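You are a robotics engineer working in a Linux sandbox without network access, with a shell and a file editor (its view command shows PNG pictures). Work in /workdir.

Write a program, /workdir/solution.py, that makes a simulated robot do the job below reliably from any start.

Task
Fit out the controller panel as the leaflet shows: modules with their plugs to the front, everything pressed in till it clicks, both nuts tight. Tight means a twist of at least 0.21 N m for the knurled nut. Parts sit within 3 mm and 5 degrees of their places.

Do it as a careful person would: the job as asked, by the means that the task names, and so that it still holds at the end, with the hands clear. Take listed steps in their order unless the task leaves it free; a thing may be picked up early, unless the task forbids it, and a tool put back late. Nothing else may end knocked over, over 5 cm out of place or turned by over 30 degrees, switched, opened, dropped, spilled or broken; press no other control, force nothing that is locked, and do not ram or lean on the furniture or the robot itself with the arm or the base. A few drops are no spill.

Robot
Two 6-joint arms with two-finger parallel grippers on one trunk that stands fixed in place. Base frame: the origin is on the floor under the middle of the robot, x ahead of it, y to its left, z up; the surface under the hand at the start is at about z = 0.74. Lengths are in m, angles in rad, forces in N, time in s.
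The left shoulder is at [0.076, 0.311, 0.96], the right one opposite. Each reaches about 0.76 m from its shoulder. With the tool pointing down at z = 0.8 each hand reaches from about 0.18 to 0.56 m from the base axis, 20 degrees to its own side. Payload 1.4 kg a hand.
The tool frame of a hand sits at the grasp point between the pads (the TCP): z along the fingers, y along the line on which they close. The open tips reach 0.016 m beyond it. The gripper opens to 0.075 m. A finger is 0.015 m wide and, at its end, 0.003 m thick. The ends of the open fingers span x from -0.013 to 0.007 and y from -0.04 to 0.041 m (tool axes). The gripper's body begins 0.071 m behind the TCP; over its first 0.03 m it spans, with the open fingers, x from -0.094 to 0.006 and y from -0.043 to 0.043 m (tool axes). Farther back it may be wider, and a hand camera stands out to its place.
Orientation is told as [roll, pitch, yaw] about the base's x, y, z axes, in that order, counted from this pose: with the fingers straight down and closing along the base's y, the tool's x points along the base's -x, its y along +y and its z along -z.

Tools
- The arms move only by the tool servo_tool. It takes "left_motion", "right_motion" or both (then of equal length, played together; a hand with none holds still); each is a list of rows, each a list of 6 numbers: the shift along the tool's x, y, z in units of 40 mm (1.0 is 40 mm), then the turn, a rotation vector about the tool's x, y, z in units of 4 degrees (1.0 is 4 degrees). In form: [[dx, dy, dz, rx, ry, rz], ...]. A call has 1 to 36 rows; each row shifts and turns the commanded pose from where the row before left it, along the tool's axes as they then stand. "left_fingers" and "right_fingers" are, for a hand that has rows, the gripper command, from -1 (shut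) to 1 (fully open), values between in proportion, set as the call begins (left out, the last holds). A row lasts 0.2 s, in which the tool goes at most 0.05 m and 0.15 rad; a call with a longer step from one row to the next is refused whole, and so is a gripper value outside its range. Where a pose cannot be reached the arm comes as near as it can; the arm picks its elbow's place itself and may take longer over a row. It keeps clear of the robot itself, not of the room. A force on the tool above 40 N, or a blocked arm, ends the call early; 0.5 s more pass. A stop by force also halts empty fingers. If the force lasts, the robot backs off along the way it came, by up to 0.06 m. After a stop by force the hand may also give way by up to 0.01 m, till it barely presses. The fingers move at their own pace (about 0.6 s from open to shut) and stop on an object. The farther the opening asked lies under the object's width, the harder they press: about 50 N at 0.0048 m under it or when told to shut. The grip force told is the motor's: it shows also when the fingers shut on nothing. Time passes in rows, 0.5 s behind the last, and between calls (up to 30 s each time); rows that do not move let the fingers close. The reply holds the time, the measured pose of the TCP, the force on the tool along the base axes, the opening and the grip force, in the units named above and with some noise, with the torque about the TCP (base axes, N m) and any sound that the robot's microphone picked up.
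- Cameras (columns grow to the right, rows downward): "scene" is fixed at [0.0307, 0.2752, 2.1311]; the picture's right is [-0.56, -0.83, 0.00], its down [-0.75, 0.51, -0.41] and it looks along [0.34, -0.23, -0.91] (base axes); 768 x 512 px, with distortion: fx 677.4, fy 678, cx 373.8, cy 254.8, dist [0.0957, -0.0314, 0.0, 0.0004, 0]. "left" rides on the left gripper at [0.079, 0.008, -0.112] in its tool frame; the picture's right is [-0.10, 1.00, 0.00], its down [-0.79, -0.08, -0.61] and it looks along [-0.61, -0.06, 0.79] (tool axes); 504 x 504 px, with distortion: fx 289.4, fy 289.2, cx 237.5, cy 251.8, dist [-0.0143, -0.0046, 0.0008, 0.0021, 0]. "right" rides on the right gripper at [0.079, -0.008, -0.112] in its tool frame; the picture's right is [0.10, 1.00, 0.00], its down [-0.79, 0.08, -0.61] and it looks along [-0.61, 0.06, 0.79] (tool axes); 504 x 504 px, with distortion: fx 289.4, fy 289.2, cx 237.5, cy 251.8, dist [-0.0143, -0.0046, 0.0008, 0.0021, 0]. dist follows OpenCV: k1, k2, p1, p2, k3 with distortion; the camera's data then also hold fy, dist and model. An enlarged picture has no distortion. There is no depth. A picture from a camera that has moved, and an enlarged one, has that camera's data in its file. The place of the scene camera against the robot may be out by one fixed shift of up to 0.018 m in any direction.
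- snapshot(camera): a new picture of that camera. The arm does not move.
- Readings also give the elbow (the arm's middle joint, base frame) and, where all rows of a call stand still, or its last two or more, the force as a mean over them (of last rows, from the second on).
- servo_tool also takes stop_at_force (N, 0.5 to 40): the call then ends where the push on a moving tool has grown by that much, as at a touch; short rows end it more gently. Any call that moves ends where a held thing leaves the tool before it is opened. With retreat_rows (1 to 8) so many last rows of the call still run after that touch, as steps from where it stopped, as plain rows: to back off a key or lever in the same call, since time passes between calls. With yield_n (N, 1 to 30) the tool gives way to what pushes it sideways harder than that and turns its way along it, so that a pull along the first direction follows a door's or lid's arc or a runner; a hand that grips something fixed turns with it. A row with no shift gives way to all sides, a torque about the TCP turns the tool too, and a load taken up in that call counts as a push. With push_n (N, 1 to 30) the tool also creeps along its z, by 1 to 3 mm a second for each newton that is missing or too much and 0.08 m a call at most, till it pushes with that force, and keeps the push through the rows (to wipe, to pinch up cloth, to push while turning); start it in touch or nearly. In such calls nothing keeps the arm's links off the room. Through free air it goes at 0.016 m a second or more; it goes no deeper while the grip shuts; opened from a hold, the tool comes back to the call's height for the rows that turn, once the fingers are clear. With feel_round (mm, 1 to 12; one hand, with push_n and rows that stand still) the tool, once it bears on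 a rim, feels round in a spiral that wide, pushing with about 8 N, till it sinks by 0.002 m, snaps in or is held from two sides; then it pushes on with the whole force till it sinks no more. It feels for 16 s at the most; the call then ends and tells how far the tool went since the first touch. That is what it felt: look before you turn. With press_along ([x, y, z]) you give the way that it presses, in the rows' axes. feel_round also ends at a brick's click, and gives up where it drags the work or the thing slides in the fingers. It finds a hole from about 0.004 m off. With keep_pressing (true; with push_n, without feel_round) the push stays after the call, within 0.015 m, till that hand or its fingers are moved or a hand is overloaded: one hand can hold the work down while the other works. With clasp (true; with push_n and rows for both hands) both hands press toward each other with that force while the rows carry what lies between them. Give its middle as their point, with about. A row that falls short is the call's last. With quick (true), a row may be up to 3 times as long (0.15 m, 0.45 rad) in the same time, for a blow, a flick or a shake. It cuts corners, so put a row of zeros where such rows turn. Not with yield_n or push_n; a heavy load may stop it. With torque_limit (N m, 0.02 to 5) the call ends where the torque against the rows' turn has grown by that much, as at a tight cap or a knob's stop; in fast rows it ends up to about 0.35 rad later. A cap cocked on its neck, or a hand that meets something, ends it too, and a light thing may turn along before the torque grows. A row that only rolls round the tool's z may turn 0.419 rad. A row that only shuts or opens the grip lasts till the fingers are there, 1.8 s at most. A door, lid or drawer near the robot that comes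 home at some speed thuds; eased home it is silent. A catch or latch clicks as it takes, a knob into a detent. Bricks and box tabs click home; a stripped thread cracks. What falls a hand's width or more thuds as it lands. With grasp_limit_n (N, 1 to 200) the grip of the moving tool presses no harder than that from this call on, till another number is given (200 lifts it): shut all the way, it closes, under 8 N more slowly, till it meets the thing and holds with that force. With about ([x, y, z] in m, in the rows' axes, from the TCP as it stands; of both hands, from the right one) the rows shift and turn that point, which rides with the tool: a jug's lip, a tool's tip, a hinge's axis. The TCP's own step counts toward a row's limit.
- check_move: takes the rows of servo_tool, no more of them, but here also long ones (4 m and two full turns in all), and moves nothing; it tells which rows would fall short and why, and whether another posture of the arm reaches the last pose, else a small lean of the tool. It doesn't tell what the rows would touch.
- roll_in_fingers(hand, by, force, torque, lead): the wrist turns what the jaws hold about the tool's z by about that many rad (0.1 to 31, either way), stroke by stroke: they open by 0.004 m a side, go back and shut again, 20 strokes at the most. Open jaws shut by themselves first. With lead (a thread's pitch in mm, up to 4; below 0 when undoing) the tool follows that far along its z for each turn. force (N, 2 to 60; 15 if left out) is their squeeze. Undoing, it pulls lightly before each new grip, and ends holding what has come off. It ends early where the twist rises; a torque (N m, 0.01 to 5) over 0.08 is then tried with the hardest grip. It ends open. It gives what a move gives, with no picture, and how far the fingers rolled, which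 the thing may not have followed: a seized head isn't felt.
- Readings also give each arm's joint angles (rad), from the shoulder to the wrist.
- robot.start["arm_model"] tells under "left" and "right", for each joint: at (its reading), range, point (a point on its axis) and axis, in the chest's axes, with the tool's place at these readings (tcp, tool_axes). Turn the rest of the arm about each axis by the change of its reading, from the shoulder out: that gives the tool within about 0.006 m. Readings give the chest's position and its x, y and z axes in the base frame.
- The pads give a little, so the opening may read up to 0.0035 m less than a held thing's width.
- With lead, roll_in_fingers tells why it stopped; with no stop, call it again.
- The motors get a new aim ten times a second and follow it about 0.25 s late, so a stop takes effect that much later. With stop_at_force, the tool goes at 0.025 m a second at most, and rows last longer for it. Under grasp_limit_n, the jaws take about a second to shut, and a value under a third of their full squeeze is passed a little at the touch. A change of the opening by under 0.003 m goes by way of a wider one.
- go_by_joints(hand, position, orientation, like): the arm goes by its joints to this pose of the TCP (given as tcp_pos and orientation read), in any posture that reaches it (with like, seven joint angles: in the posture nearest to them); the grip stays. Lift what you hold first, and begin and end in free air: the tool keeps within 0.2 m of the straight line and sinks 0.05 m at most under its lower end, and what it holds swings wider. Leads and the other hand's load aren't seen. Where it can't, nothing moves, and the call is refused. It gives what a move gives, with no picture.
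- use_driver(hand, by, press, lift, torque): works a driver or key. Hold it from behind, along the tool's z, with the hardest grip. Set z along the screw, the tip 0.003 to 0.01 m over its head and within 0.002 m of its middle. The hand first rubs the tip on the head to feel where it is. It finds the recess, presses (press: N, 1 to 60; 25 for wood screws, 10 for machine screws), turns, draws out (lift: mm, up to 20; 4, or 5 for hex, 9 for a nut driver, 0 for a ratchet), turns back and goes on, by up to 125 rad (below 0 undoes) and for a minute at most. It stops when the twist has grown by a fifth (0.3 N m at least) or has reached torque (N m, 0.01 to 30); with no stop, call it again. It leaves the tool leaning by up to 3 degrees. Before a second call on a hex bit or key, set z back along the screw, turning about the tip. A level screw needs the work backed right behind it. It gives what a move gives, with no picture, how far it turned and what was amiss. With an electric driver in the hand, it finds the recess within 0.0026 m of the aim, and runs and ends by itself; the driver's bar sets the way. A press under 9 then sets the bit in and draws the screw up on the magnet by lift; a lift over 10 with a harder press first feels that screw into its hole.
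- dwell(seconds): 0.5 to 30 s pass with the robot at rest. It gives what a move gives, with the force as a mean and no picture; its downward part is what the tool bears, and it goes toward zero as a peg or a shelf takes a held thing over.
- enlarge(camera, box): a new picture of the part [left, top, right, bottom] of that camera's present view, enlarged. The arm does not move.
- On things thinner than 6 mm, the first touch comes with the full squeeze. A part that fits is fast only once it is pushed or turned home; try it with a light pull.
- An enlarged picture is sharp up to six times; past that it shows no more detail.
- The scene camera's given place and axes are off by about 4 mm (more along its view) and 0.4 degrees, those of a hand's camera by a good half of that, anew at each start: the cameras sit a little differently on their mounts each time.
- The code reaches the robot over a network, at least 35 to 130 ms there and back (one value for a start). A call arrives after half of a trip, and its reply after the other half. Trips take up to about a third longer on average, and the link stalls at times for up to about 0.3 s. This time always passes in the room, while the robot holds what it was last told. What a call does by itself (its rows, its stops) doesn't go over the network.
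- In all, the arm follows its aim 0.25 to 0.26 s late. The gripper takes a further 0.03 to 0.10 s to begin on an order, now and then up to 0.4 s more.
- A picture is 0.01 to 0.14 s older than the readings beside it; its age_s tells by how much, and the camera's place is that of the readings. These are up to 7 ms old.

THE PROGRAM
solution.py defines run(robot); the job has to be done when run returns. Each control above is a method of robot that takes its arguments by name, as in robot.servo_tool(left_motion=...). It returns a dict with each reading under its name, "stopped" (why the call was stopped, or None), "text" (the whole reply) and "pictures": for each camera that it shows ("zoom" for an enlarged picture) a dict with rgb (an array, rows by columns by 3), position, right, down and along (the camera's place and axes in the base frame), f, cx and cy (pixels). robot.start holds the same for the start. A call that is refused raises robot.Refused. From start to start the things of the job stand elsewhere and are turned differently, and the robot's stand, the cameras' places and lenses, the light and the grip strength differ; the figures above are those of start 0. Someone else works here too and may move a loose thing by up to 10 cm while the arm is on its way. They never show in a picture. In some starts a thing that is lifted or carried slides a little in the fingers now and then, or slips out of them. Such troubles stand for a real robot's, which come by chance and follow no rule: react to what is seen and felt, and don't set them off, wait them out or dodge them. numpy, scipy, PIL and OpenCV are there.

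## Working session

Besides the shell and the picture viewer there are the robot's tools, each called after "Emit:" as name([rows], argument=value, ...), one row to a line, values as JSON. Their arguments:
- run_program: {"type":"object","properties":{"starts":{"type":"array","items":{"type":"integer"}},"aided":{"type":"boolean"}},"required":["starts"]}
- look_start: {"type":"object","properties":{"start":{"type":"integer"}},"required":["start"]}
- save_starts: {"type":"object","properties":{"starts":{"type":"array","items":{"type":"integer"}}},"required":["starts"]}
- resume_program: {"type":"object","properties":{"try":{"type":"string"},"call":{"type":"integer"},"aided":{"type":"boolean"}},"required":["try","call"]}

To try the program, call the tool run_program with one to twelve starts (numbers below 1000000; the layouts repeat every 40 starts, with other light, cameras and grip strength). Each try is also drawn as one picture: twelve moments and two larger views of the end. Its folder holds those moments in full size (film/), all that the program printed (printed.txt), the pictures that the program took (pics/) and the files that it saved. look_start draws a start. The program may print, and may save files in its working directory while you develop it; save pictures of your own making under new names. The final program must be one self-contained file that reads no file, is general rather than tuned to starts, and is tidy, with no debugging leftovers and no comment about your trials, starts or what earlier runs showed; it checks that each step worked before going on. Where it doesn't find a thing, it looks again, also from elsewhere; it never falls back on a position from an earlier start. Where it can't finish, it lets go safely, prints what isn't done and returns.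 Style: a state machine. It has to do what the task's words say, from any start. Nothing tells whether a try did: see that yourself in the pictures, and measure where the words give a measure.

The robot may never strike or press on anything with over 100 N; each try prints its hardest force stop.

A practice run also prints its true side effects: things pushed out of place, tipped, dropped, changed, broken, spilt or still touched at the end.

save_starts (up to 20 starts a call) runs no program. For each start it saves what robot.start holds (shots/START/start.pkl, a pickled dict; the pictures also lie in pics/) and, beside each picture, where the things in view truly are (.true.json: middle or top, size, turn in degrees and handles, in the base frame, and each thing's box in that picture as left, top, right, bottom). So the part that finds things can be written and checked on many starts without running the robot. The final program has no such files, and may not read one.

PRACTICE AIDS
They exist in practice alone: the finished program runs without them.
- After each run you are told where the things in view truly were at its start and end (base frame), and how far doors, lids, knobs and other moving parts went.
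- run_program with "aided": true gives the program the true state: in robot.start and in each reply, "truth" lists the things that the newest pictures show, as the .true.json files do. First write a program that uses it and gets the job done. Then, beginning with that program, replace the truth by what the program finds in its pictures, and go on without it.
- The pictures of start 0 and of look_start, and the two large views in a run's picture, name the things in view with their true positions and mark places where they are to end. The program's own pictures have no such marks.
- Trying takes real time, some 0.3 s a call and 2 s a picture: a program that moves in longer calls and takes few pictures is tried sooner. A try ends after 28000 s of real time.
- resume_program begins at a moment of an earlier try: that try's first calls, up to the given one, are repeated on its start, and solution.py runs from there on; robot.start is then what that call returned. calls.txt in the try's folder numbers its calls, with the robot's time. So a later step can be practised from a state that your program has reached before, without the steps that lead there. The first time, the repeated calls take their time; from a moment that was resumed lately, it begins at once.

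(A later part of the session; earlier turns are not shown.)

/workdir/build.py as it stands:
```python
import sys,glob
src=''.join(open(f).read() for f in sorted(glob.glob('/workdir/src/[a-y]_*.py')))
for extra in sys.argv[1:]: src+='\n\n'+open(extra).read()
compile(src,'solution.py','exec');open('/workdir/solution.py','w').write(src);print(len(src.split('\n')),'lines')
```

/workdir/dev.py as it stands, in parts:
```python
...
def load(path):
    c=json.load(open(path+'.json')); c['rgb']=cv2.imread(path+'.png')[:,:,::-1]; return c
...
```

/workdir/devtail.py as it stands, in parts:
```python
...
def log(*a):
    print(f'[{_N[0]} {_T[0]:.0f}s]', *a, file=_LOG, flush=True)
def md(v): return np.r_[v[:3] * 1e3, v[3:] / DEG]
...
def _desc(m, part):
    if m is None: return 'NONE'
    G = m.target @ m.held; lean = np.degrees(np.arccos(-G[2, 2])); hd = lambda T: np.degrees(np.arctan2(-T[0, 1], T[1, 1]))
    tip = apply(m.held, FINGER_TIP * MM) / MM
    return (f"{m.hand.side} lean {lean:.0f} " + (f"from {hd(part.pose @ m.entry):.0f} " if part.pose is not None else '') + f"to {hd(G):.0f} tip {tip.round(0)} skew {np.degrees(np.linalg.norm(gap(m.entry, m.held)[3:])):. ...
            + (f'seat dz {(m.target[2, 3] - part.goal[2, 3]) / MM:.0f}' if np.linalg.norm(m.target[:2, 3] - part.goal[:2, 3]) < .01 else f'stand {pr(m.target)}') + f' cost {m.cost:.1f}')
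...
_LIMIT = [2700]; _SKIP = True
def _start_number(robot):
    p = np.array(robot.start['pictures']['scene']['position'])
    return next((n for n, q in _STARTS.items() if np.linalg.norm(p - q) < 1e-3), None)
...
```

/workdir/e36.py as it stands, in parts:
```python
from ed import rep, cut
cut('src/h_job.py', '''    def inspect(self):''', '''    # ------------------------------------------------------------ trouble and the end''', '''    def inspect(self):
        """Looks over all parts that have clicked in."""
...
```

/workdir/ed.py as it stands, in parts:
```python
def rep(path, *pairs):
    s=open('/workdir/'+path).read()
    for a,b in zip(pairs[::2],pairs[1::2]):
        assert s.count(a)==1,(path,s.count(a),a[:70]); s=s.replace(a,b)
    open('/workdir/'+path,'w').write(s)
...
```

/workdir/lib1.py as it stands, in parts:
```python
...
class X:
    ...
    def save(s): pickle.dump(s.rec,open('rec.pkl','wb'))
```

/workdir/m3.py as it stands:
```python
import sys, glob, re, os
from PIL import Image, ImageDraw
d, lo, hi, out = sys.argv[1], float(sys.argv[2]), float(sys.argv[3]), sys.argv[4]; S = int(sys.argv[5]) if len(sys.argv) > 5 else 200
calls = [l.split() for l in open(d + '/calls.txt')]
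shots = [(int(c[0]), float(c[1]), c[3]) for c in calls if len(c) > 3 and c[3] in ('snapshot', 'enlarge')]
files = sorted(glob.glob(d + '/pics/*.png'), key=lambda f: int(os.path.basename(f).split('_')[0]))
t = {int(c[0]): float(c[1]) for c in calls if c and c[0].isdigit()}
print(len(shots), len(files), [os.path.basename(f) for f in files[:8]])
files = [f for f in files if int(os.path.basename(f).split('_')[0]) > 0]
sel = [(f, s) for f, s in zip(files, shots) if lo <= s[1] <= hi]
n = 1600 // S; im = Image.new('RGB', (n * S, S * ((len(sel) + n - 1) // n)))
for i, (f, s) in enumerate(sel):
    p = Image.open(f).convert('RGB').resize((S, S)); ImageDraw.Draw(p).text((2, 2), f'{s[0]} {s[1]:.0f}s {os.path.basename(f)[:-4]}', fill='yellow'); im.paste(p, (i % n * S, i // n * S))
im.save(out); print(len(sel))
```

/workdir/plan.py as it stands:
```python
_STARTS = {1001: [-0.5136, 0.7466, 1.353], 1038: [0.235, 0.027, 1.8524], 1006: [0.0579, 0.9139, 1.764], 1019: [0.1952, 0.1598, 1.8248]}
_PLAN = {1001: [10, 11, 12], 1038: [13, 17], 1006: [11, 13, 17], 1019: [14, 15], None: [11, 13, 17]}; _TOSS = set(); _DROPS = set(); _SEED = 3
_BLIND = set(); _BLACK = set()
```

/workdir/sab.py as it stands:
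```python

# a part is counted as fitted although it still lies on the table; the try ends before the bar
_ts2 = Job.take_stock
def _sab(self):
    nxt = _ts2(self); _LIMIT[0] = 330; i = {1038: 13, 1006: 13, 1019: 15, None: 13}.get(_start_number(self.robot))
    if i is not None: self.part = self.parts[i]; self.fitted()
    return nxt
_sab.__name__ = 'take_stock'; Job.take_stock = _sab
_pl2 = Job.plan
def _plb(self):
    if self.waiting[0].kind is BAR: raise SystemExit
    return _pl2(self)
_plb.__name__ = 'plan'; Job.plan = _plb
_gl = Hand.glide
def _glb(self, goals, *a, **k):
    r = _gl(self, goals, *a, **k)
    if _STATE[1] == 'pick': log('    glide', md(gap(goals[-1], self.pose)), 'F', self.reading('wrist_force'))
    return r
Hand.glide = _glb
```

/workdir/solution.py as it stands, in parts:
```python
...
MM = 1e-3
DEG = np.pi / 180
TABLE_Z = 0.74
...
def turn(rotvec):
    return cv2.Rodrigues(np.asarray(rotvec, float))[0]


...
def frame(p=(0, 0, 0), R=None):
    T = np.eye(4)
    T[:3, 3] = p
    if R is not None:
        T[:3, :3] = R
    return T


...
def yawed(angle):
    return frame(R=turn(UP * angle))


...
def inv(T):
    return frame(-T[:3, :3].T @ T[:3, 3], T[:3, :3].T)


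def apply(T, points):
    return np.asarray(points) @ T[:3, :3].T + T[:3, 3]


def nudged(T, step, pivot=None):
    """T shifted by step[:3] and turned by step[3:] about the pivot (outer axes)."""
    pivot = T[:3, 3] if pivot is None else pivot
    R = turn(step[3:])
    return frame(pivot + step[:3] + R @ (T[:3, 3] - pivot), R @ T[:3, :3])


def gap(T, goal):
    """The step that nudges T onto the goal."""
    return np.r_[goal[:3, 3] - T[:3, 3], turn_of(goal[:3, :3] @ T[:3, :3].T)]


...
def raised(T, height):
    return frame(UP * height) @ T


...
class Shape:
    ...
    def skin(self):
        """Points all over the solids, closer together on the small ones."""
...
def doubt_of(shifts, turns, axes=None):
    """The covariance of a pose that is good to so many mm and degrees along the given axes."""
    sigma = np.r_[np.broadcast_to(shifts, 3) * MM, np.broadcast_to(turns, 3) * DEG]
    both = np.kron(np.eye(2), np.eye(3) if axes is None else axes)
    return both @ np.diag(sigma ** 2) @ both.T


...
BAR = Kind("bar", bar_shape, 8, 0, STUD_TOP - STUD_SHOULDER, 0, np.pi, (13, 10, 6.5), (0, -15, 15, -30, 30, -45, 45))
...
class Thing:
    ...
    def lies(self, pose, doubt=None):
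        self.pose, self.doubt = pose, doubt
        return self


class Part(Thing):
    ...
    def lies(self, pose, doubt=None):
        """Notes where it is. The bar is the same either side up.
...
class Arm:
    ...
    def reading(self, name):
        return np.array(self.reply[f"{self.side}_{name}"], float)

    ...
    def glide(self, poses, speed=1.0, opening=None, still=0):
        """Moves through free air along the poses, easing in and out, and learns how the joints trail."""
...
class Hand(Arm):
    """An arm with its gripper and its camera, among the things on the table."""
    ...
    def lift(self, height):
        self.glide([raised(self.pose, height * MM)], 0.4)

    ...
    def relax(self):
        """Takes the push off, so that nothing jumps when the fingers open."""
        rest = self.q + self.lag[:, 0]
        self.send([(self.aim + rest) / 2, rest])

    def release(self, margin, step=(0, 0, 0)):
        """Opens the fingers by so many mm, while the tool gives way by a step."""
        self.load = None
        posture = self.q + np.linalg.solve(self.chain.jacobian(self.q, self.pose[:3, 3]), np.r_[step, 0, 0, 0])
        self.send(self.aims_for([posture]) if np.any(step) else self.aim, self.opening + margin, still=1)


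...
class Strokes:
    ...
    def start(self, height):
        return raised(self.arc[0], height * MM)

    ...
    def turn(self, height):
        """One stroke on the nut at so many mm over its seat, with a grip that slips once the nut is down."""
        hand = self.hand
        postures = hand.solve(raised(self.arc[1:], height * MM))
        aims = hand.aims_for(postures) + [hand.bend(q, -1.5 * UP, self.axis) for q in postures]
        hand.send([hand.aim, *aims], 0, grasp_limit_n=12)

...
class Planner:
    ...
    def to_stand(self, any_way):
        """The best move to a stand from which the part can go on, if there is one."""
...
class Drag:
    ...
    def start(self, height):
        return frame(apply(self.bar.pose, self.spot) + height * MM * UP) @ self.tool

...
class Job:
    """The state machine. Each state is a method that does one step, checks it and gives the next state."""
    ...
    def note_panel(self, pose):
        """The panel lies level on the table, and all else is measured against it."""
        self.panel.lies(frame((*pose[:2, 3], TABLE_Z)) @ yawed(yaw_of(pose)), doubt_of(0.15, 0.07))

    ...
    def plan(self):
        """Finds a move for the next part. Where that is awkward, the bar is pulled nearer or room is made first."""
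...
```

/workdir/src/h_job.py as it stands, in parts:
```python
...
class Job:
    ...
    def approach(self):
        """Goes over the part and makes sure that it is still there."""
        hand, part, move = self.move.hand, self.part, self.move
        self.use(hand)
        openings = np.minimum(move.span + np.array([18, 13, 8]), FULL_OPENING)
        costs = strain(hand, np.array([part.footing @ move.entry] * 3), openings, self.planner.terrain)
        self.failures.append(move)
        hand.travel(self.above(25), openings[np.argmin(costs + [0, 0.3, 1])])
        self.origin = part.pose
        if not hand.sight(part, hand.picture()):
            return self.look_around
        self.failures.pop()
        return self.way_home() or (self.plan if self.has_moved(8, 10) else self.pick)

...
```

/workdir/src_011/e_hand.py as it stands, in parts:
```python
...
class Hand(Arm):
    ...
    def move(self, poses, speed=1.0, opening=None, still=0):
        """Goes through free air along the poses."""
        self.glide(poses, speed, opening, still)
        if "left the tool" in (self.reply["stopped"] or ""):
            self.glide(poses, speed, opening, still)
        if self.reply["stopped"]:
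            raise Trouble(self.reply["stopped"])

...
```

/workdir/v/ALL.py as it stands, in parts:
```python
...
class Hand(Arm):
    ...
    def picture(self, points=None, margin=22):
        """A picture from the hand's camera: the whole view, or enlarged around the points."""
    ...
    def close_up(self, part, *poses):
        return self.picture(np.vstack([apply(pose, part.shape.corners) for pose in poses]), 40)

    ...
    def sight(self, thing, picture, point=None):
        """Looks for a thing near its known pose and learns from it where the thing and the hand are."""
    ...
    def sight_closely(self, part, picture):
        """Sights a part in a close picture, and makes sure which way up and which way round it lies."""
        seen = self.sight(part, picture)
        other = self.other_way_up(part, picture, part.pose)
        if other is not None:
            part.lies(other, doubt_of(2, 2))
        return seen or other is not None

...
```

```bash
cd /workdir; python build.py; cp solution.py final_037.py; python - <<'E'
import json
P={n:json.load(open(f'/workdir/runs/036_start{n}/pics/000_scene.json'))['position'] for n in (1001,1038,1006,1019,1013,1022)}
open('/workdir/plan.py','w').write(f'''_STARTS = {P}
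_PLAN = {{1001: [12], 1019: [12], 1022: [12], 1038: [13, 17], 1006: [13, 17], 1013: [13, 17]}}; _TOSS = set(); _DROPS = set(); _SEED = 3
_BLIND = set(); _BLACK = set()
''')
open('/workdir/sab.py','w').write('''
# staged troubles: a relay is laid on its side near the robot, or left leaning in its socket and counted as fitted
_STAGED = []
def _mode(job): return {1001: 'lay', 1019: 'lay', 1022: 'lay', 1038: 'lean', 1006: 'lean', 1013: 'lean'}.get(_start_number(job.robot))
_pl2 = Job.plan
def _plb(self):
    if _mode(self): _LIMIT[0] = 300
    if _mode(self) and self.waiting[0].kind is BAR: raise SystemExit
    nxt = _pl2(self)
    if _mode(self) == 'lay' and not _STAGED:
        S = []
        for R_ in [turn(np.array([0, 0, y + k]) * DEG) @ turn(np.array([r, 0, 0]) * DEG) for y in (4, 14, 24) for r, k in ((90, 0), (-90, 180))]:
            T = frame((0, 0, 0), R_); T[2, 3] = TABLE_Z - (self.part.shape.skin @ R_.T)[:, 2].min(); T[:2, 3] += np.array([.322, -.094]) - apply(T, self.part.shape.corners).mean(0)[:2]; S.append(T)
        self.planner.known_stands = {k: (np.array(S), np.zeros(6)) for k in (False, True)}
        m = self.planner.to_stand(False); log('    STAGE', _desc(m, self.part))
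        if m is not None: self.move = m
    return nxt
_plb.__name__ = 'plan'; Job.plan = _plb
_ca2 = Job.carry
def _cab(self):
    if _mode(self) == 'lay' and not _STAGED: _STAGED.append(1); self.failures.clear(); return self.set_down
    return _ca2(self)
_cab.__name__ = 'carry'; Job.carry = _cab
_la2 = Job.land
def _lab(self):
    if _mode(self) != 'lean' or _STAGED: return _la2(self)
    _STAGED.append(1); h = self.hand; a = {1038: -22, 1006: -14, 1013: 18}[_start_number(self.robot)]
    T = nudged(raised(self.move.target, 7 * MM), np.r_[0, 0, 0, 0, a * DEG, 0], self.move.target[:3, 3])
    with contextlib.suppress(Blocked): h.glide([raised(T, 12 * MM) @ inv(h.hold)], .3); h.glide([T @ inv(h.hold)], .2)
    h.relax(); h.release(6); h.lift(32); h.popped = True; log('    STAGED lean')
    return self.fitted
_lab.__name__ = 'land'; Job.land = _lab
_gl = Hand.glide
def _glb(self, goals, *a, **k):
    r = _gl(self, goals, *a, **k)
    if _STATE[1] == 'pick': log('    glide', md(gap(goals[-1], self.pose)), 'F', self.reading('wrist_force'))
    return r
Hand.glide = _glb
''')
E
python build.py plan.py devtail.py sab.py; cat > q26.py <<'E'
import os, pickle, numpy as np
os.makedirs('/tmp/q26',exist_ok=True); d=pickle.load(open('shots/0/start.pkl','rb')); src=open('solution.py').read(); os.chdir('/tmp/q26'); exec(src)
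class R: start=d
_STARTS.clear(); _STARTS[1001]=d['pictures']['scene']['position']
job=Job(R); job.note_panel(frame((.5735,.03,.74))); job.waiting[:]=[job.parts[12]]; p=job.parts[12]
for xy,yaw in (((.361,-.141),13),((.465,-.209),-41),((.387,-.233),10)):
    T=frame((*xy,0))@yawed(yaw*DEG); T[2,3]=TABLE_Z-p.shape.skin[:,2].min(); p.lies(T,doubt_of(1,1)); job.plan()
print(open('log.txt').read())
E
timeout 30 python q26.py | grep -E "STAGE|Error|rror"
```

```text
2908 lines
3143 lines
[0 0s]     STAGE NONE
[0 0s]     STAGE NONE
[0 0s]     STAGE NONE
```

```bash
cd /workdir; sed -i 's/for y in (4, 14, 24) for r, k in ((90, 0), (-90, 180))\]/for y in (4, 14, 24) for a in (35, 50, 65) for r, k in ((a, 0), (-a, 180))]/; s/np.zeros(6)) for k/np.zeros(18)) for k/; s/np.array(\[.322, -.094\])/np.array([.32, -.085])/' sab.py; python build.py plan.py devtail.py sab.py; timeout 30 python q26.py | grep -E "STAGE|Error|rror"
```

```text
3143 lines
[0 0s]     STAGE right lean 55 from 103 to 94 tip [-0. -4. 20.] skew 0 stand [319.6 -79.6 744.2  35.    1.2   3.9] cost 4.0
[0 0s]     STAGE right lean 55 from 49 to 94 tip [-0. -4. 20.] skew 0 stand [319.6 -79.6 744.2  35.    1.2   3.9] cost 4.0
[0 0s]     STAGE right lean 55 from 100 to 94 tip [-0. -4. 20.] skew 0 stand [319.6 -79.6 744.2  35.    1.2   3.9] cost 4.0
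```

Emit:
run_program(starts=[1001,1019,1022,1038,1006,1013], aided=true)

```text
start 1001: the program ran to its end; ended at 301 s after 174 calls; force stops 0; side effects: none; picture: runs/038_start1001/film.png
truly, at the start (base frame, m): hold-down bar middle [0.671, -0.246, 0.751], turned -128.0 degrees; power module middle [0.563, 0.234, 0.772], turned -113.0 degrees; processor module middle [0.645, 0.38, 0.772], turned -77.0 degrees; safety module middle [0.564, 0.386, 0.772], turned -81.0 degrees; input module middle [0.665, 0.291, 0.772], turned -71.0 degrees; output module middle [0.672, 0.228, 0.772], turned -113.0 degrees; terminal plug middle [0.48, 0.363, 0.754], turned -90.0 degrees; terminal plug middle [0.48, 0.287, 0.754], turned -90.0 degrees; terminal plug middle [0.48, 0.401, 0.754], turned -90.0 degrees; terminal plug middle [0.48, 0.325, 0.754], turned -90.0 degrees; terminal plug middle [0.48, 0.249, 0.754], turned -90.0 degrees; plug-in relay middle [0.458, -0.147, 0.76], turned -67.0 degrees; plug-in relay middle [0.361, -0.141, 0.76], turned -77.0 degrees; plug-in relay middle [0.43, -0.321, 0.76], turned -114.0 degrees; plug-in relay middle [0.508, -0.332, 0.76], turned -48.0 degrees; blade fuse middle [0.565, -0.225, 0.759], turned -90.0 degrees
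truly, at the end (base frame, m): hold-down bar middle [0.671, -0.246, 0.751], turned -128.0 degrees; power module middle [0.563, 0.234, 0.772], turned -113.0 degrees; processor module middle [0.645, 0.38, 0.772], turned -77.0 degrees; safety module middle [0.564, 0.386, 0.772], turned -81.0 degrees; input module middle [0.665, 0.291, 0.772], turned -71.0 degrees; output module middle [0.672, 0.228, 0.772], turned -113.0 degrees; terminal plug middle [0.48, 0.363, 0.754], turned -90.0 degrees; terminal plug middle [0.48, 0.287, 0.754], turned -90.0 degrees; terminal plug middle [0.48, 0.401, 0.754], turned -90.0 degrees; terminal plug middle [0.48, 0.325, 0.754], turned -90.0 degrees; terminal plug middle [0.48, 0.249, 0.754], turned -90.0 degrees; plug-in relay middle [0.458, -0.147, 0.76], turned -67.0 degrees; plug-in relay middle [0.361, -0.141, 0.76], turned -77.0 degrees; plug-in relay middle [0.43, -0.321, 0.76], turned -114.0 degrees; plug-in relay middle [0.324, -0.095, 0.751], turned -88.0 degrees; blade fuse middle [0.565, -0.225, 0.759], turned -90.0 degrees
dev time limit

start 1019: the program ran to its end; ended at 192 s after 115 calls; force stops 0; side effects: none; picture: runs/038_start1019/film.png
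truly, at the start (base frame, m): hold-down bar middle [0.708, -0.222, 0.744], turned -94.0 degrees; power module middle [0.551, 0.241, 0.772], turned -89.0 degrees; processor module middle [0.653, 0.38, 0.772], turned -97.0 degrees; safety module middle [0.694, 0.311, 0.772], turned -72.0 degrees; input module middle [0.657, 0.248, 0.772], turned -68.0 degrees; output module middle [0.592, 0.32, 0.772], turned -92.0 degrees; terminal plug middle [0.48, 0.363, 0.754], turned -90.0 degrees; terminal plug middle [0.48, 0.287, 0.754], turned -90.0 degrees; terminal plug middle [0.48, 0.401, 0.754], turned -90.0 degrees; terminal plug middle [0.48, 0.325, 0.754], turned -90.0 degrees; terminal plug middle [0.48, 0.249, 0.754], turned -90.0 degrees; plug-in relay middle [0.353, -0.053, 0.76], turned -97.0 degrees; plug-in relay middle [0.465, -0.209, 0.76], turned -131.0 degrees; plug-in relay middle [0.408, -0.284, 0.76], turned -109.0 degrees; plug-in relay middle [0.396, -0.332, 0.76], turned -84.0 degrees; blade fuse middle [0.565, -0.225, 0.759], turned -90.0 degrees
truly, at the end (base frame, m): hold-down bar middle [0.708, -0.222, 0.744], turned -94.0 degrees; power module middle [0.551, 0.241, 0.772], turned -89.0 degrees; processor module middle [0.653, 0.38, 0.772], turned -97.0 degrees; safety module middle [0.694, 0.311, 0.772], turned -72.0 degrees; input module middle [0.657, 0.248, 0.772], turned -68.0 degrees; output module middle [0.592, 0.32, 0.772], turned -92.0 degrees; terminal plug middle [0.48, 0.363, 0.754], turned -90.0 degrees; terminal plug middle [0.48, 0.287, 0.754], turned -90.0 degrees; terminal plug middle [0.48, 0.401, 0.754], turned -90.0 degrees; terminal plug middle [0.48, 0.325, 0.754], turned -90.0 degrees; terminal plug middle [0.48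, 0.249, 0.754], turned -90.0 degrees; plug-in relay middle [0.353, -0.053, 0.76], turned -97.0 degrees; plug-in relay middle [0.526, 0.066, 0.775], turned 89.0 degrees; plug-in relay middle [0.408, -0.284, 0.76], turned -109.0 degrees; plug-in relay middle [0.396, -0.332, 0.76], turned -84.0 degrees; blade fuse middle [0.565, -0.225, 0.759], turned -90.0 degrees
The panel is fitted out.

start 1022: the program ran to its end; ended at 244 s after 139 calls; force stops 0; side effects: none; picture: runs/038_start1022/film.png
truly, at the start (base frame, m): hold-down bar middle [0.655, -0.233, 0.754], turned -90.0 degrees; power module middle [0.581, 0.23, 0.772], turned -71.0 degrees; processor module middle [0.767, 0.235, 0.772], turned -71.0 degrees; safety module middle [0.678, 0.356, 0.772], turned -97.0 degrees; input module middle [0.676, 0.275, 0.772], turned -96.0 degrees; output module middle [0.568, 0.301, 0.772], turned -68.0 degrees; terminal plug middle [0.48, 0.363, 0.754], turned -90.0 degrees; terminal plug middle [0.48, 0.287, 0.754], turned -90.0 degrees; terminal plug middle [0.48, 0.401, 0.754], turned -90.0 degrees; terminal plug middle [0.48, 0.325, 0.754], turned -90.0 degrees; terminal plug middle [0.48, 0.249, 0.754], turned -90.0 degrees; plug-in relay middle [0.363, -0.132, 0.76], turned -115.0 degrees; plug-in relay middle [0.387, -0.233, 0.76], turned -80.0 degrees; plug-in relay middle [0.488, -0.267, 0.76], turned -101.0 degrees; plug-in relay middle [0.397, -0.284, 0.76], turned -115.0 degrees; blade fuse middle [0.565, -0.225, 0.759], turned -90.0 degrees
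truly, at the end (base frame, m): hold-down bar middle [0.655, -0.233, 0.754], turned -90.0 degrees; power module middle [0.581, 0.23, 0.772], turned -71.0 degrees; processor module middle [0.767, 0.235, 0.772], turned -71.0 degrees; safety module middle [0.678, 0.356, 0.772], turned -97.0 degrees; input module middle [0.676, 0.275, 0.772], turned -96.0 degrees; output module middle [0.568, 0.301, 0.772], turned -68.0 degrees; terminal plug middle [0.48, 0.363, 0.754], turned -90.0 degrees; terminal plug middle [0.48, 0.287, 0.754], turned -90.0 degrees; terminal plug middle [0.48, 0.401, 0.754], turned -90.0 degrees; terminal plug middle [0.48, 0.325, 0.754], turned -90.0 degrees; terminal plug middle [0.48, 0.249, 0.754], turned -90.0 degrees; plug-in relay middle [0.363, -0.132, 0.76], turned -115.0 degrees; plug-in relay middle [0.387, -0.233, 0.76], turned -80.0 degrees; plug-in relay middle [0.488, -0.267, 0.76], turned -101.0 degrees; plug-in relay middle [0.527, 0.066, 0.774], turned 90.0 degrees; blade fuse middle [0.565, -0.225, 0.759], turned -90.0 degrees
The panel is fitted out.

start 1038: the program ran to its end; ended at 231 s after 136 calls; force stops 0; side effects: none; picture: runs/038_start1038/film.png
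truly, at the start (base frame, m): hold-down bar middle [0.66, -0.235, 0.754], turned -90.0 degrees; power module middle [0.58, 0.245, 0.772], turned -98.0 degrees; processor module middle [0.746, 0.278, 0.772], turned -123.0 degrees; safety module middle [0.628, 0.369, 0.772], turned -76.0 degrees; input module middle [0.659, 0.304, 0.772], turned -80.0 degrees; output module middle [0.584, 0.304, 0.772], turned -101.0 degrees; terminal plug middle [0.48, 0.363, 0.754], turned -90.0 degrees; terminal plug middle [0.48, 0.287, 0.754], turned -90.0 degrees; terminal plug middle [0.48, 0.401, 0.754], turned -90.0 degrees; terminal plug middle [0.48, 0.325, 0.754], turned -90.0 degrees; terminal plug middle [0.48, 0.249, 0.754], turned -90.0 degrees; plug-in relay middle [0.399, -0.047, 0.76], turned -133.0 degrees; plug-in relay middle [0.411, -0.134, 0.76], turned -83.0 degrees; plug-in relay middle [0.474, -0.245, 0.76], turned -72.0 degrees; plug-in relay middle [0.542, -0.389, 0.76], turned -75.0 degrees; blade fuse middle [0.565, -0.225, 0.759], turned -90.0 degrees
truly, at the end (base frame, m): hold-down bar middle [0.66, -0.235, 0.754], turned -90.0 degrees; power module middle [0.58, 0.245, 0.772], turned -98.0 degrees; processor module middle [0.746, 0.278, 0.772], turned -123.0 degrees; safety module middle [0.628, 0.369, 0.772], turned -76.0 degrees; input module middle [0.659, 0.304, 0.772], turned -80.0 degrees; output module middle [0.584, 0.304, 0.772], turned -101.0 degrees; terminal plug middle [0.48, 0.363, 0.754], turned -90.0 degrees; terminal plug middle [0.48, 0.287, 0.754], turned -90.0 degrees; terminal plug middle [0.48, 0.401, 0.754], turned -90.0 degrees; terminal plug middle [0.48, 0.325, 0.754], turned -90.0 degrees; terminal plug middle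 [0.48, 0.249, 0.754], turned -90.0 degrees; plug-in relay middle [0.399, -0.047, 0.76], turned -133.0 degrees; plug-in relay middle [0.411, -0.134, 0.76], turned -83.0 degrees; plug-in relay middle [0.527, 0.036, 0.774], turned -90.0 degrees; plug-in relay middle [0.542, -0.389, 0.76], turned -75.0 degrees; blade fuse middle [0.565, -0.225, 0.759], turned -90.0 degrees
The orange relay has come loose.
dev time limit

start 1006: the program ran to its end; ended at 289 s after 169 calls; force stops 0; side effects: none; picture: runs/038_start1006/film.png
truly, at the start (base frame, m): hold-down bar middle [0.643, -0.232, 0.754], turned -91.0 degrees; power module middle [0.559, 0.252, 0.772], turned -83.0 degrees; processor module middle [0.68, 0.372, 0.772], turned -87.0 degrees; safety module middle [0.574, 0.392, 0.772], turned -82.0 degrees; input module middle [0.687, 0.291, 0.772], turned -82.0 degrees; output module middle [0.586, 0.326, 0.772], turned -79.0 degrees; terminal plug middle [0.48, 0.363, 0.754], turned -90.0 degrees; terminal plug middle [0.48, 0.287, 0.754], turned -90.0 degrees; terminal plug middle [0.48, 0.401, 0.754], turned -90.0 degrees; terminal plug middle [0.48, 0.325, 0.754], turned -90.0 degrees; terminal plug middle [0.48, 0.249, 0.754], turned -90.0 degrees; plug-in relay middle [0.367, -0.109, 0.76], turned -88.0 degrees; plug-in relay middle [0.517, -0.166, 0.76], turned -79.0 degrees; plug-in relay middle [0.479, -0.241, 0.76], turned -89.0 degrees; plug-in relay middle [0.473, -0.347, 0.76], turned -92.0 degrees; blade fuse middle [0.565, -0.225, 0.759], turned -90.0 degrees
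truly, at the end (base frame, m): hold-down bar middle [0.643, -0.232, 0.754], turned -91.0 degrees; power module middle [0.559, 0.252, 0.772], turned -83.0 degrees; processor module middle [0.68, 0.372, 0.772], turned -87.0 degrees; safety module middle [0.574, 0.392, 0.772], turned -82.0 degrees; input module middle [0.687, 0.291, 0.772], turned -82.0 degrees; output module middle [0.586, 0.326, 0.772], turned -79.0 degrees; terminal plug middle [0.48, 0.363, 0.754], turned -90.0 degrees; terminal plug middle [0.48, 0.287, 0.754], turned -90.0 degrees; terminal plug middle [0.48, 0.401, 0.754], turned -90.0 degrees; terminal plug middle [0.48, 0.325, 0.754], turned -90.0 degrees; terminal plug middle [0.48, 0.249, 0.754], turned -90.0 degrees; plug-in relay middle [0.367, -0.109, 0.76], turned -88.0 degrees; plug-in relay middle [0.517, -0.166, 0.76], turned -79.0 degrees; plug-in relay middle [0.527, 0.036, 0.774], turned 90.0 degrees; blade fuse middle [0.565, -0.225, 0.759], turned -90.0 degrees; blade fuse middle [0.565, -0.263, 0.759], turned -90.0 degrees
The orange relay has come loose.
dev time limit

start 1013: the program ran to its end; ended at 188 s after 115 calls; force stops 0; side effects: none; picture: runs/038_start1013/film.png
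truly, at the start (base frame, m): hold-down bar middle [0.667, -0.271, 0.754], turned -87.0 degrees; power module middle [0.564, 0.254, 0.772], turned -110.0 degrees; processor module middle [0.668, 0.356, 0.772], turned -76.0 degrees; safety module middle [0.571, 0.382, 0.772], turned -120.0 degrees; input module middle [0.69, 0.268, 0.772], turned -104.0 degrees; output module middle [0.569, 0.317, 0.772], turned -93.0 degrees; terminal plug middle [0.48, 0.363, 0.754], turned -90.0 degrees; terminal plug middle [0.48, 0.287, 0.754], turned -90.0 degrees; terminal plug middle [0.48, 0.401, 0.754], turned -90.0 degrees; terminal plug middle [0.48, 0.325, 0.754], turned -90.0 degrees; terminal plug middle [0.48, 0.249, 0.754], turned -90.0 degrees; plug-in relay middle [0.5, -0.176, 0.76], turned -60.0 degrees; plug-in relay middle [0.491, -0.223, 0.76], turned -104.0 degrees; plug-in relay middle [0.427, -0.269, 0.76], turned -99.0 degrees; plug-in relay middle [0.525, -0.314, 0.76], turned -50.0 degrees; blade fuse middle [0.565, -0.225, 0.759], turned -90.0 degrees
truly, at the end (base frame, m): hold-down bar middle [0.667, -0.271, 0.754], turned -87.0 degrees; power module middle [0.564, 0.254, 0.772], turned -110.0 degrees; processor module middle [0.668, 0.356, 0.772], turned -76.0 degrees; safety module middle [0.571, 0.382, 0.772], turned -120.0 degrees; input module middle [0.69, 0.268, 0.772], turned -104.0 degrees; output module middle [0.569, 0.317, 0.772], turned -93.0 degrees; terminal plug middle [0.48, 0.363, 0.754], turned -90.0 degrees; terminal plug middle [0.48, 0.287, 0.754], turned -90.0 degrees; terminal plug middle [0.48, 0.401, 0.754], turned -90.0 degrees; terminal plug middle [0.48, 0.325, 0.754], turned -90.0 degrees; terminal plug middle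 [0.48, 0.249, 0.754], turned -90.0 degrees; plug-in relay middle [0.527, 0.036, 0.774], turned -90.0 degrees; plug-in relay middle [0.491, -0.223, 0.76], turned -104.0 degrees; plug-in relay middle [0.427, -0.269, 0.76], turned -99.0 degrees; plug-in relay middle [0.525, -0.314, 0.76], turned -50.0 degrees; blade fuse middle [0.565, -0.225, 0.759], turned -90.0 degrees
The orange relay has come loose.
dev time limit
```

```bash
cd /workdir; python build.py; for s in 1001 1019 1022; do echo "--- $s"; grep -E "STAGE|glide|== |TROUBLE|Trace|lean" runs/038_start$s/log.txt | awk '/set_down/{f=1} f' | cut -c1-150 | head -42; done; for s in 1038 1006 1013; do echo "--- $s"; grep -E "STAGE|still home|== |TROUBLE|Trace" runs/038_start$s/log.txt | awk '/STAGED/{f=1} f' | sed 's/^\[[0-9]* //; s/orange relay//; s/== //' | tr -s ' ' | tr '\n' ' ' | cut -c1-900; echo; done
```

```text
2908 lines
--- 1001
[73 136s] == set_down teal relay
[81 153s] == look_around teal relay
[85 158s] == choose teal relay
[85 158s] == plan teal relay
[85 158s]     teal relay right lean 45 from 95 to -60 tip [ 0. -9. 17.] skew 0 stand [ 360.  120.  740.   -0.   -0. -150.] cost 5.4
[85 158s] == approach teal relay
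[88 166s] == look_around teal relay
[92 170s] == choose teal relay
[92 170s] == plan teal relay
[92 170s]     teal relay right lean 45 from 95 to -60 tip [ 0. -9. 17.] skew 0 stand [ 360.  120.  740.   -0.   -0. -150.] cost 6.4
[92 170s] == approach teal relay
[95 178s] == look_around teal relay
[99 182s] == choose teal relay
[99 182s] == plan teal relay
[99 182s]     teal relay right lean 45 from 95 to -60 tip [ 6.  0. 21.] skew 0 stand [360. 120. 740.   0.   0. 120.] cost 4.9
[99 182s] == approach teal relay
[102 191s] == look_around teal relay
[106 195s] == find teal relay
[139 226s] == tour teal relay
--- 1019
[75 116s] == set_down teal relay
[83 130s] == look_around teal relay
[87 135s] == choose teal relay
[87 135s] == plan teal relay
[87 135s]     teal relay right lean 50 from -86 to 90 tip [ 0.  7. 10.] skew 0 seat dz 0 cost 5.0
[87 135s] == approach teal relay
[90 144s] == pick teal relay
[91 145s]     glide [ 1.8  0.5  1.1  0.2  0.1 -0.1] F [-1.8 -0.8  1.1]
[93 148s]     glide [-0.3  0.4  0.4 -0.1  0.  -0. ] F [-0.2 -0.4  1.7]
[95 151s]     glide [-0.8  0.5 -1.  -0.3  0.   0.2] F [ 2.4  0.1 -3.4]
[96 151s] == carry teal relay
[96 151s]     teal relay right lean 48 to 90 tip [-0.  9. 10.] skew 0 seat dz 0 cost 1.6
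[96 151s] == hover teal relay
[101 162s] == land teal relay
[103 165s] == push teal relay
[104 169s]     pressed r lean 48 asked 16.0 step [0. 0. 0.] got [-9.9 -4.6 -1.7] moved [-0.5  0.9 -4.4  0.2  0.3  0.2]
[106 173s]     pressed r lean 48 asked 20.0 step [ 0.  0. -4.] got [14.   5.2 -2.7] moved [-0.1 -0.1 -0.3  0.2 -0.2 -0.2]
[108 178s]     pressed r lean 49 asked 24.0 step [ 0.  0. -4.] got [16.3  6.  -2.5] moved [-0.1 -0.  -0.6  0.   0.1 -0.1]
[109 178s] == let_go teal relay
[112 183s] == check teal relay
[113 183s] == fitted teal relay
[113 183s] == choose teal relay
[113 183s] == finish teal relay
--- 1022
[77 128s] == set_down teal relay
[85 144s] == look_around teal relay
[89 150s] == choose teal relay
[89 150s] == plan teal relay
[89 150s]     teal relay right lean 40 from 23 to 150 tip [ 5. -9. 20.] skew 0 stand [360.    0.  754.  -46.7  80.9  46.7] cost 6.8
[89 150s] == approach teal relay
[92 162s] == pick teal relay
[93 164s]     glide [ 0.8  1.8 -0.1 -0.1  0.3  0.2] F [-2.1 -1.6  1.3]
[95 167s]     glide [-0.2 -1.  -0.5 -0.1  0.2 -0.1] F [-0.2 -0.7  1.6]
[98 172s]     glide [ 3.1  4.   2.4  0.5 -0.3  0.3] F [-0.7 -0.8 -3.3]
[99 172s] == carry teal relay
[99 172s] == set_down teal relay
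[107 188s] == look_around teal relay
[111 194s] == choose teal relay
[111 194s] == plan teal relay
[111 194s]     teal relay left lean 60 from 59 to 0 tip [ 1.  0. 10.] skew 0 seat dz 0 cost 1.7
[111 194s] == approach teal relay
[116 208s] == pick teal relay
[117 209s]     glide [-0.7  1.  -2.7  0.1  0.3  0.2] F [-1.   0.3  0.7]
[119 212s]     glide [-0.4 -0.4  0.7 -0.   0.1 -0.3] F [-1.2  1.1  1.1]
[121 215s]     glide [ 3.8 -1.7 -2.  -0.2 -0.3 -0.1] F [ 1.  -0.4 -1.7]
[122 215s] == carry teal relay
[122 215s]     teal relay left lean 59 to 0 tip [ 2. -0.  9.] skew 0 seat dz 0 cost 0.0
[122 215s] == hover teal relay
[127 224s] == land teal relay
[129 227s] == adjust teal relay
[129 227s] == land teal relay
[131 230s] == push teal relay
[132 233s]     pressed l lean 59 asked 16.0 step [ 0.  0. -4.] got [ 0.6 -0.7 -2.7] moved [ 1.7  0.6 -4.8  0.1 -0.6  0.3]
[133 233s] == let_go teal relay
[136 237s] == check teal relay
[137 237s] == fitted teal relay
[137 237s] == choose teal relay
[137 237s] == finish teal relay
--- 1038
136s] STAGED lean 136s] fitted  136s] choose  136s] inspect  148s] still home False [-10.9 2. 4.4 3.4 -6.3 -0.3] 148s] choose  148s] plan  148s] approach  155s] look_around  159s] choose  159s] plan  159s] approach  168s] look_around  172s] choose  172s] plan  172s] approach  186s] plan  186s] approach  193s] pick  200s] carry  200s] hover  208s] land  211s] push  214s] let_go  218s] check  218s] fitted  218s] choose  218s] settle  228s] lift_off  231s] choose  

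--- 1006
134s] STAGED lean 134s] fitted  134s] choose  134s] inspect  146s] still home False None 146s] choose  146s] find  186s] tour  186s] choose  186s] plan  186s] approach  208s] pick  216s] carry  216s] set_down  232s] look_around  237s] choose  237s] plan  237s] approach  245s] pick  252s] carry  252s] hover  262s] land  266s] push  269s] let_go  274s] check  274s] fitted  274s] choose  274s] settle  287s] lift_off  289s] choose  

--- 1013
130s] STAGED lean 130s] fitted  130s] choose  130s] inspect  142s] still home False [-17.5 -2.5 4.9 0.1 -1.2 1.5] 142s] choose  142s] plan  142s] approach  148s] pick  157s] carry  157s] hover  163s] land  166s] push  168s] let_go  173s] check  173s] fitted  173s] choose  173s] settle  186s] lift_off  188s] choose  
```

```bash
cd /workdir; awk '/== set_down/{f=1} f' runs/038_start1001/log.txt | grep -v "search .* \(tin\|brass\)" | grep -E "teal|glide|TROUBLE" | grep -v "== choose\|== plan" | cut -c1-190 | tail -n +4 | head -44; python endm.py 036 1006,1010,1013,1019 v/e1.png; python endm.py 036 1022,1027,1030,1035 v/e2.png; python -c "
from PIL import Image
a,b=Image.open('v/e1.png'),Image.open('v/e2.png'); c=Image.new('RGB',(max(a.width,b.width),a.height+b.height)); c.paste(a,(0,0)); c.paste(b,(0,a.height)); c.thumbnail((1500,1500)); c.save('v/e3.png')"
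```

```text
[85 158s]    search teal relay 0.82 v0/1 29 [324. -88. 751.] up [  0. 100.  -0.] L1.01
[85 158s]     teal relay [324. -88. 751.  90.   4.   4.]
[85 158s]     teal relay right lean 45 from 95 to -60 tip [ 0. -9. 17.] skew 0 stand [ 360.  120.  740.   -0.   -0. -150.] cost 5.4
[85 158s] == approach teal relay
[88 166s]    fit#20 teal relay 0.45/59 d [-0.4  1.  -1.3 -0.   0.1 -0.1] prior [6.5 5.3 3.4 1.  1.2 2.6] post [1.3 1.2 1.  0.9 0.9 2. ] 0.2s
[88 166s] == look_around teal relay
[92 170s]    search teal relay 0.83 v0/1 29 [324. -87. 751.] up [  0. 100.  -0.] L1.01
[92 170s]     teal relay [324. -87. 751.  90.   3.   4.]
[92 170s]     teal relay right lean 45 from 95 to -60 tip [ 0. -9. 17.] skew 0 stand [ 360.  120.  740.   -0.   -0. -150.] cost 6.4
[92 170s] == approach teal relay
[95 178s]    fit#22 teal relay 0.41/59 d [-0.9  1.6 -1.2  0.1  0.1  0.3] prior [6.5 5.3 3.4 1.  1.2 2.7] post [1.4 1.3 1.  0.9 0.9 2.1] 0.2s
[95 178s] == look_around teal relay
[99 182s]    search teal relay 0.83 v0/1 27 [325. -86. 754.] up [-100.    0.   -0.] L1.00
[99 182s]     teal relay [325. -86. 754.  66.  72. -65.]
[99 182s]     teal relay right lean 45 from 95 to -60 tip [ 6.  0. 21.] skew 0 stand [360. 120. 740.   0.   0. 120.] cost 4.9
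[99 182s] == approach teal relay
[102 191s]    fit#24 teal relay 0.29/58 d [-2.4 -8.1 -3.9 -0.3  0.1 -0.4] prior [6.6 5.4 3.4 1.  1.2 3.2] post [1.7 2.  1.3 0.8 0.9 2.5] 0.2s
[102 191s] == look_around teal relay
[106 195s]    search teal relay 0.84 v0/1 27 [325. -86. 754.] up [-100.    0.   -0.] L1.00
[106 195s]     teal relay None
[106 195s] == find teal relay
[139 226s]    search teal relay 0.11 v6/7 34 [293. -95. 751.] up [ -0. 100.   0.] L0.98
[139 226s]     teal relay None
[139 226s] == tour teal relay
[143 236s]    search teal relay 0.00
[149 249s]    search teal relay 0.00
[154 259s]    search teal relay 0.15 v0/1 38 [822. 207. 754.] up [-100.   -0.   -0.] L1.00
[159 268s]    search teal relay 0.00
[164 279s]    search teal relay 0.00
[169 290s]    search teal relay 0.00
[174 301s]    search teal relay 0.84 v0/1 29 [324. -87. 751.] up [  0. 100.  -0.] L1.03
[174 301s]     teal relay [324. -87. 751.  90.   3.   3.]
```

View /workdir/v/e3.png

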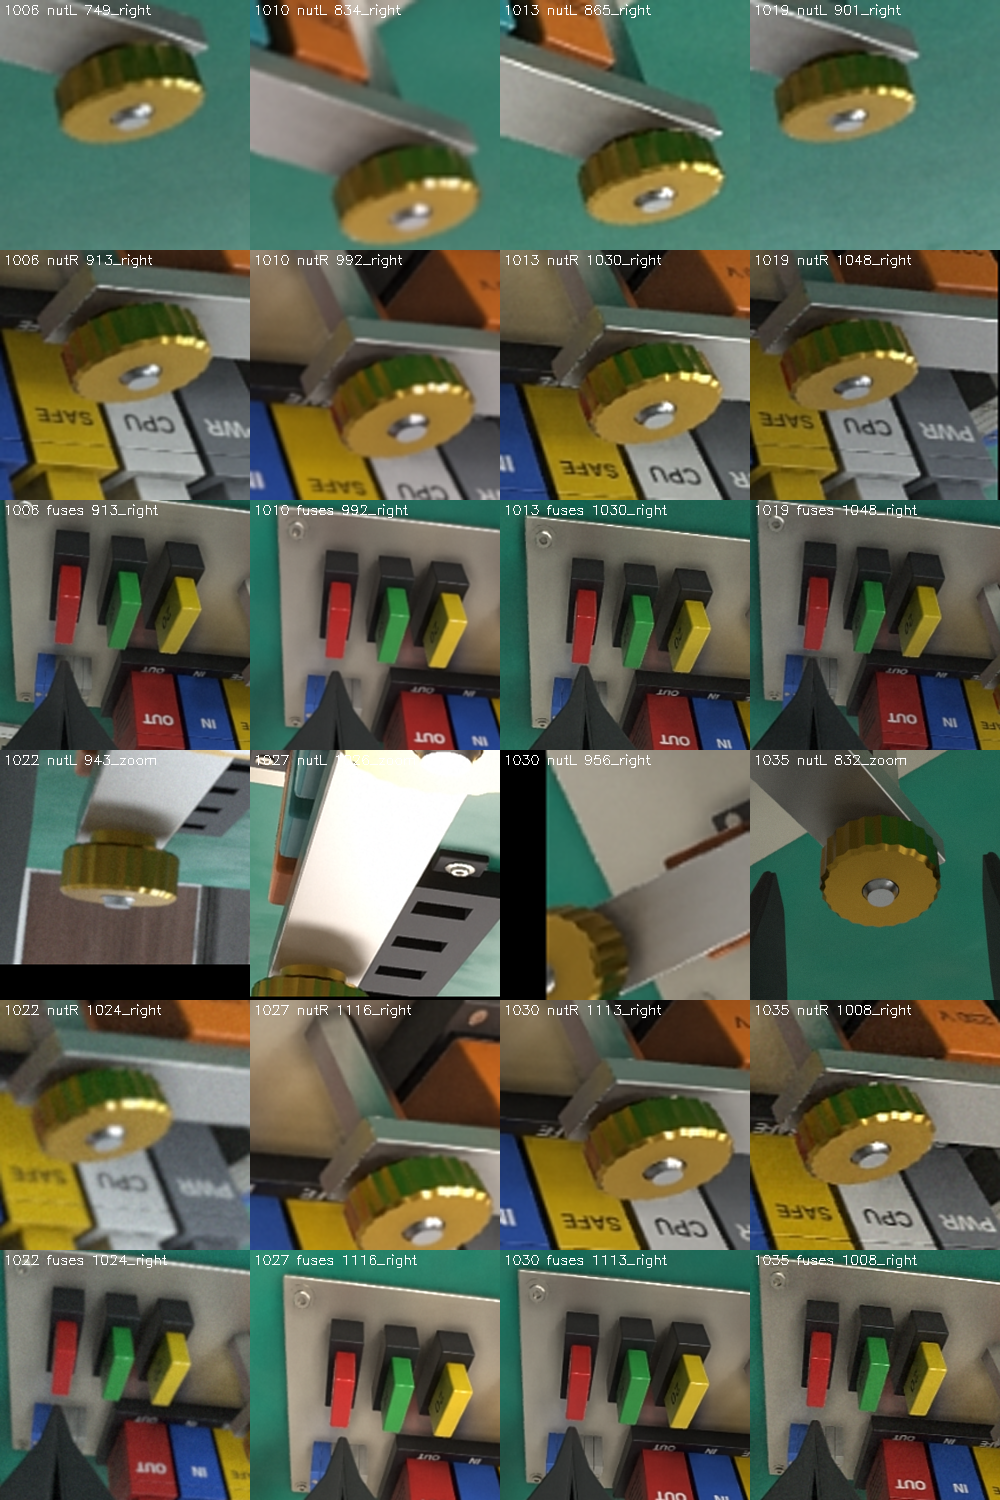

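```bash
cd /workdir; python - <<'E'
from ed import rep
rep('src/h_job.py', '''        if not hand.sight(part, hand.picture()):
            return self.look_around
        self.failures.pop()
''', '''        if not (hand.sight(part, hand.picture()) or hand.sight_closely(part, hand.close_up(part, part.pose))):
            return self.look_around
        self.failures.pop()
''')
E
sed -i 's/_LIMIT\[0\] = 300/_LIMIT[0] = 205/' sab.py; python build.py plan.py devtail.py sab.py; python m3.py runs/038_start1001 150 196 v/a1.png 400
```

```text
3143 lines
108 111 ['000_scene.png', '000_left.png', '000_right.png', '004_scene.png', '005_zoom.png', '006_zoom.png', '007_zoom.png', '008_zoom.png']
15
```

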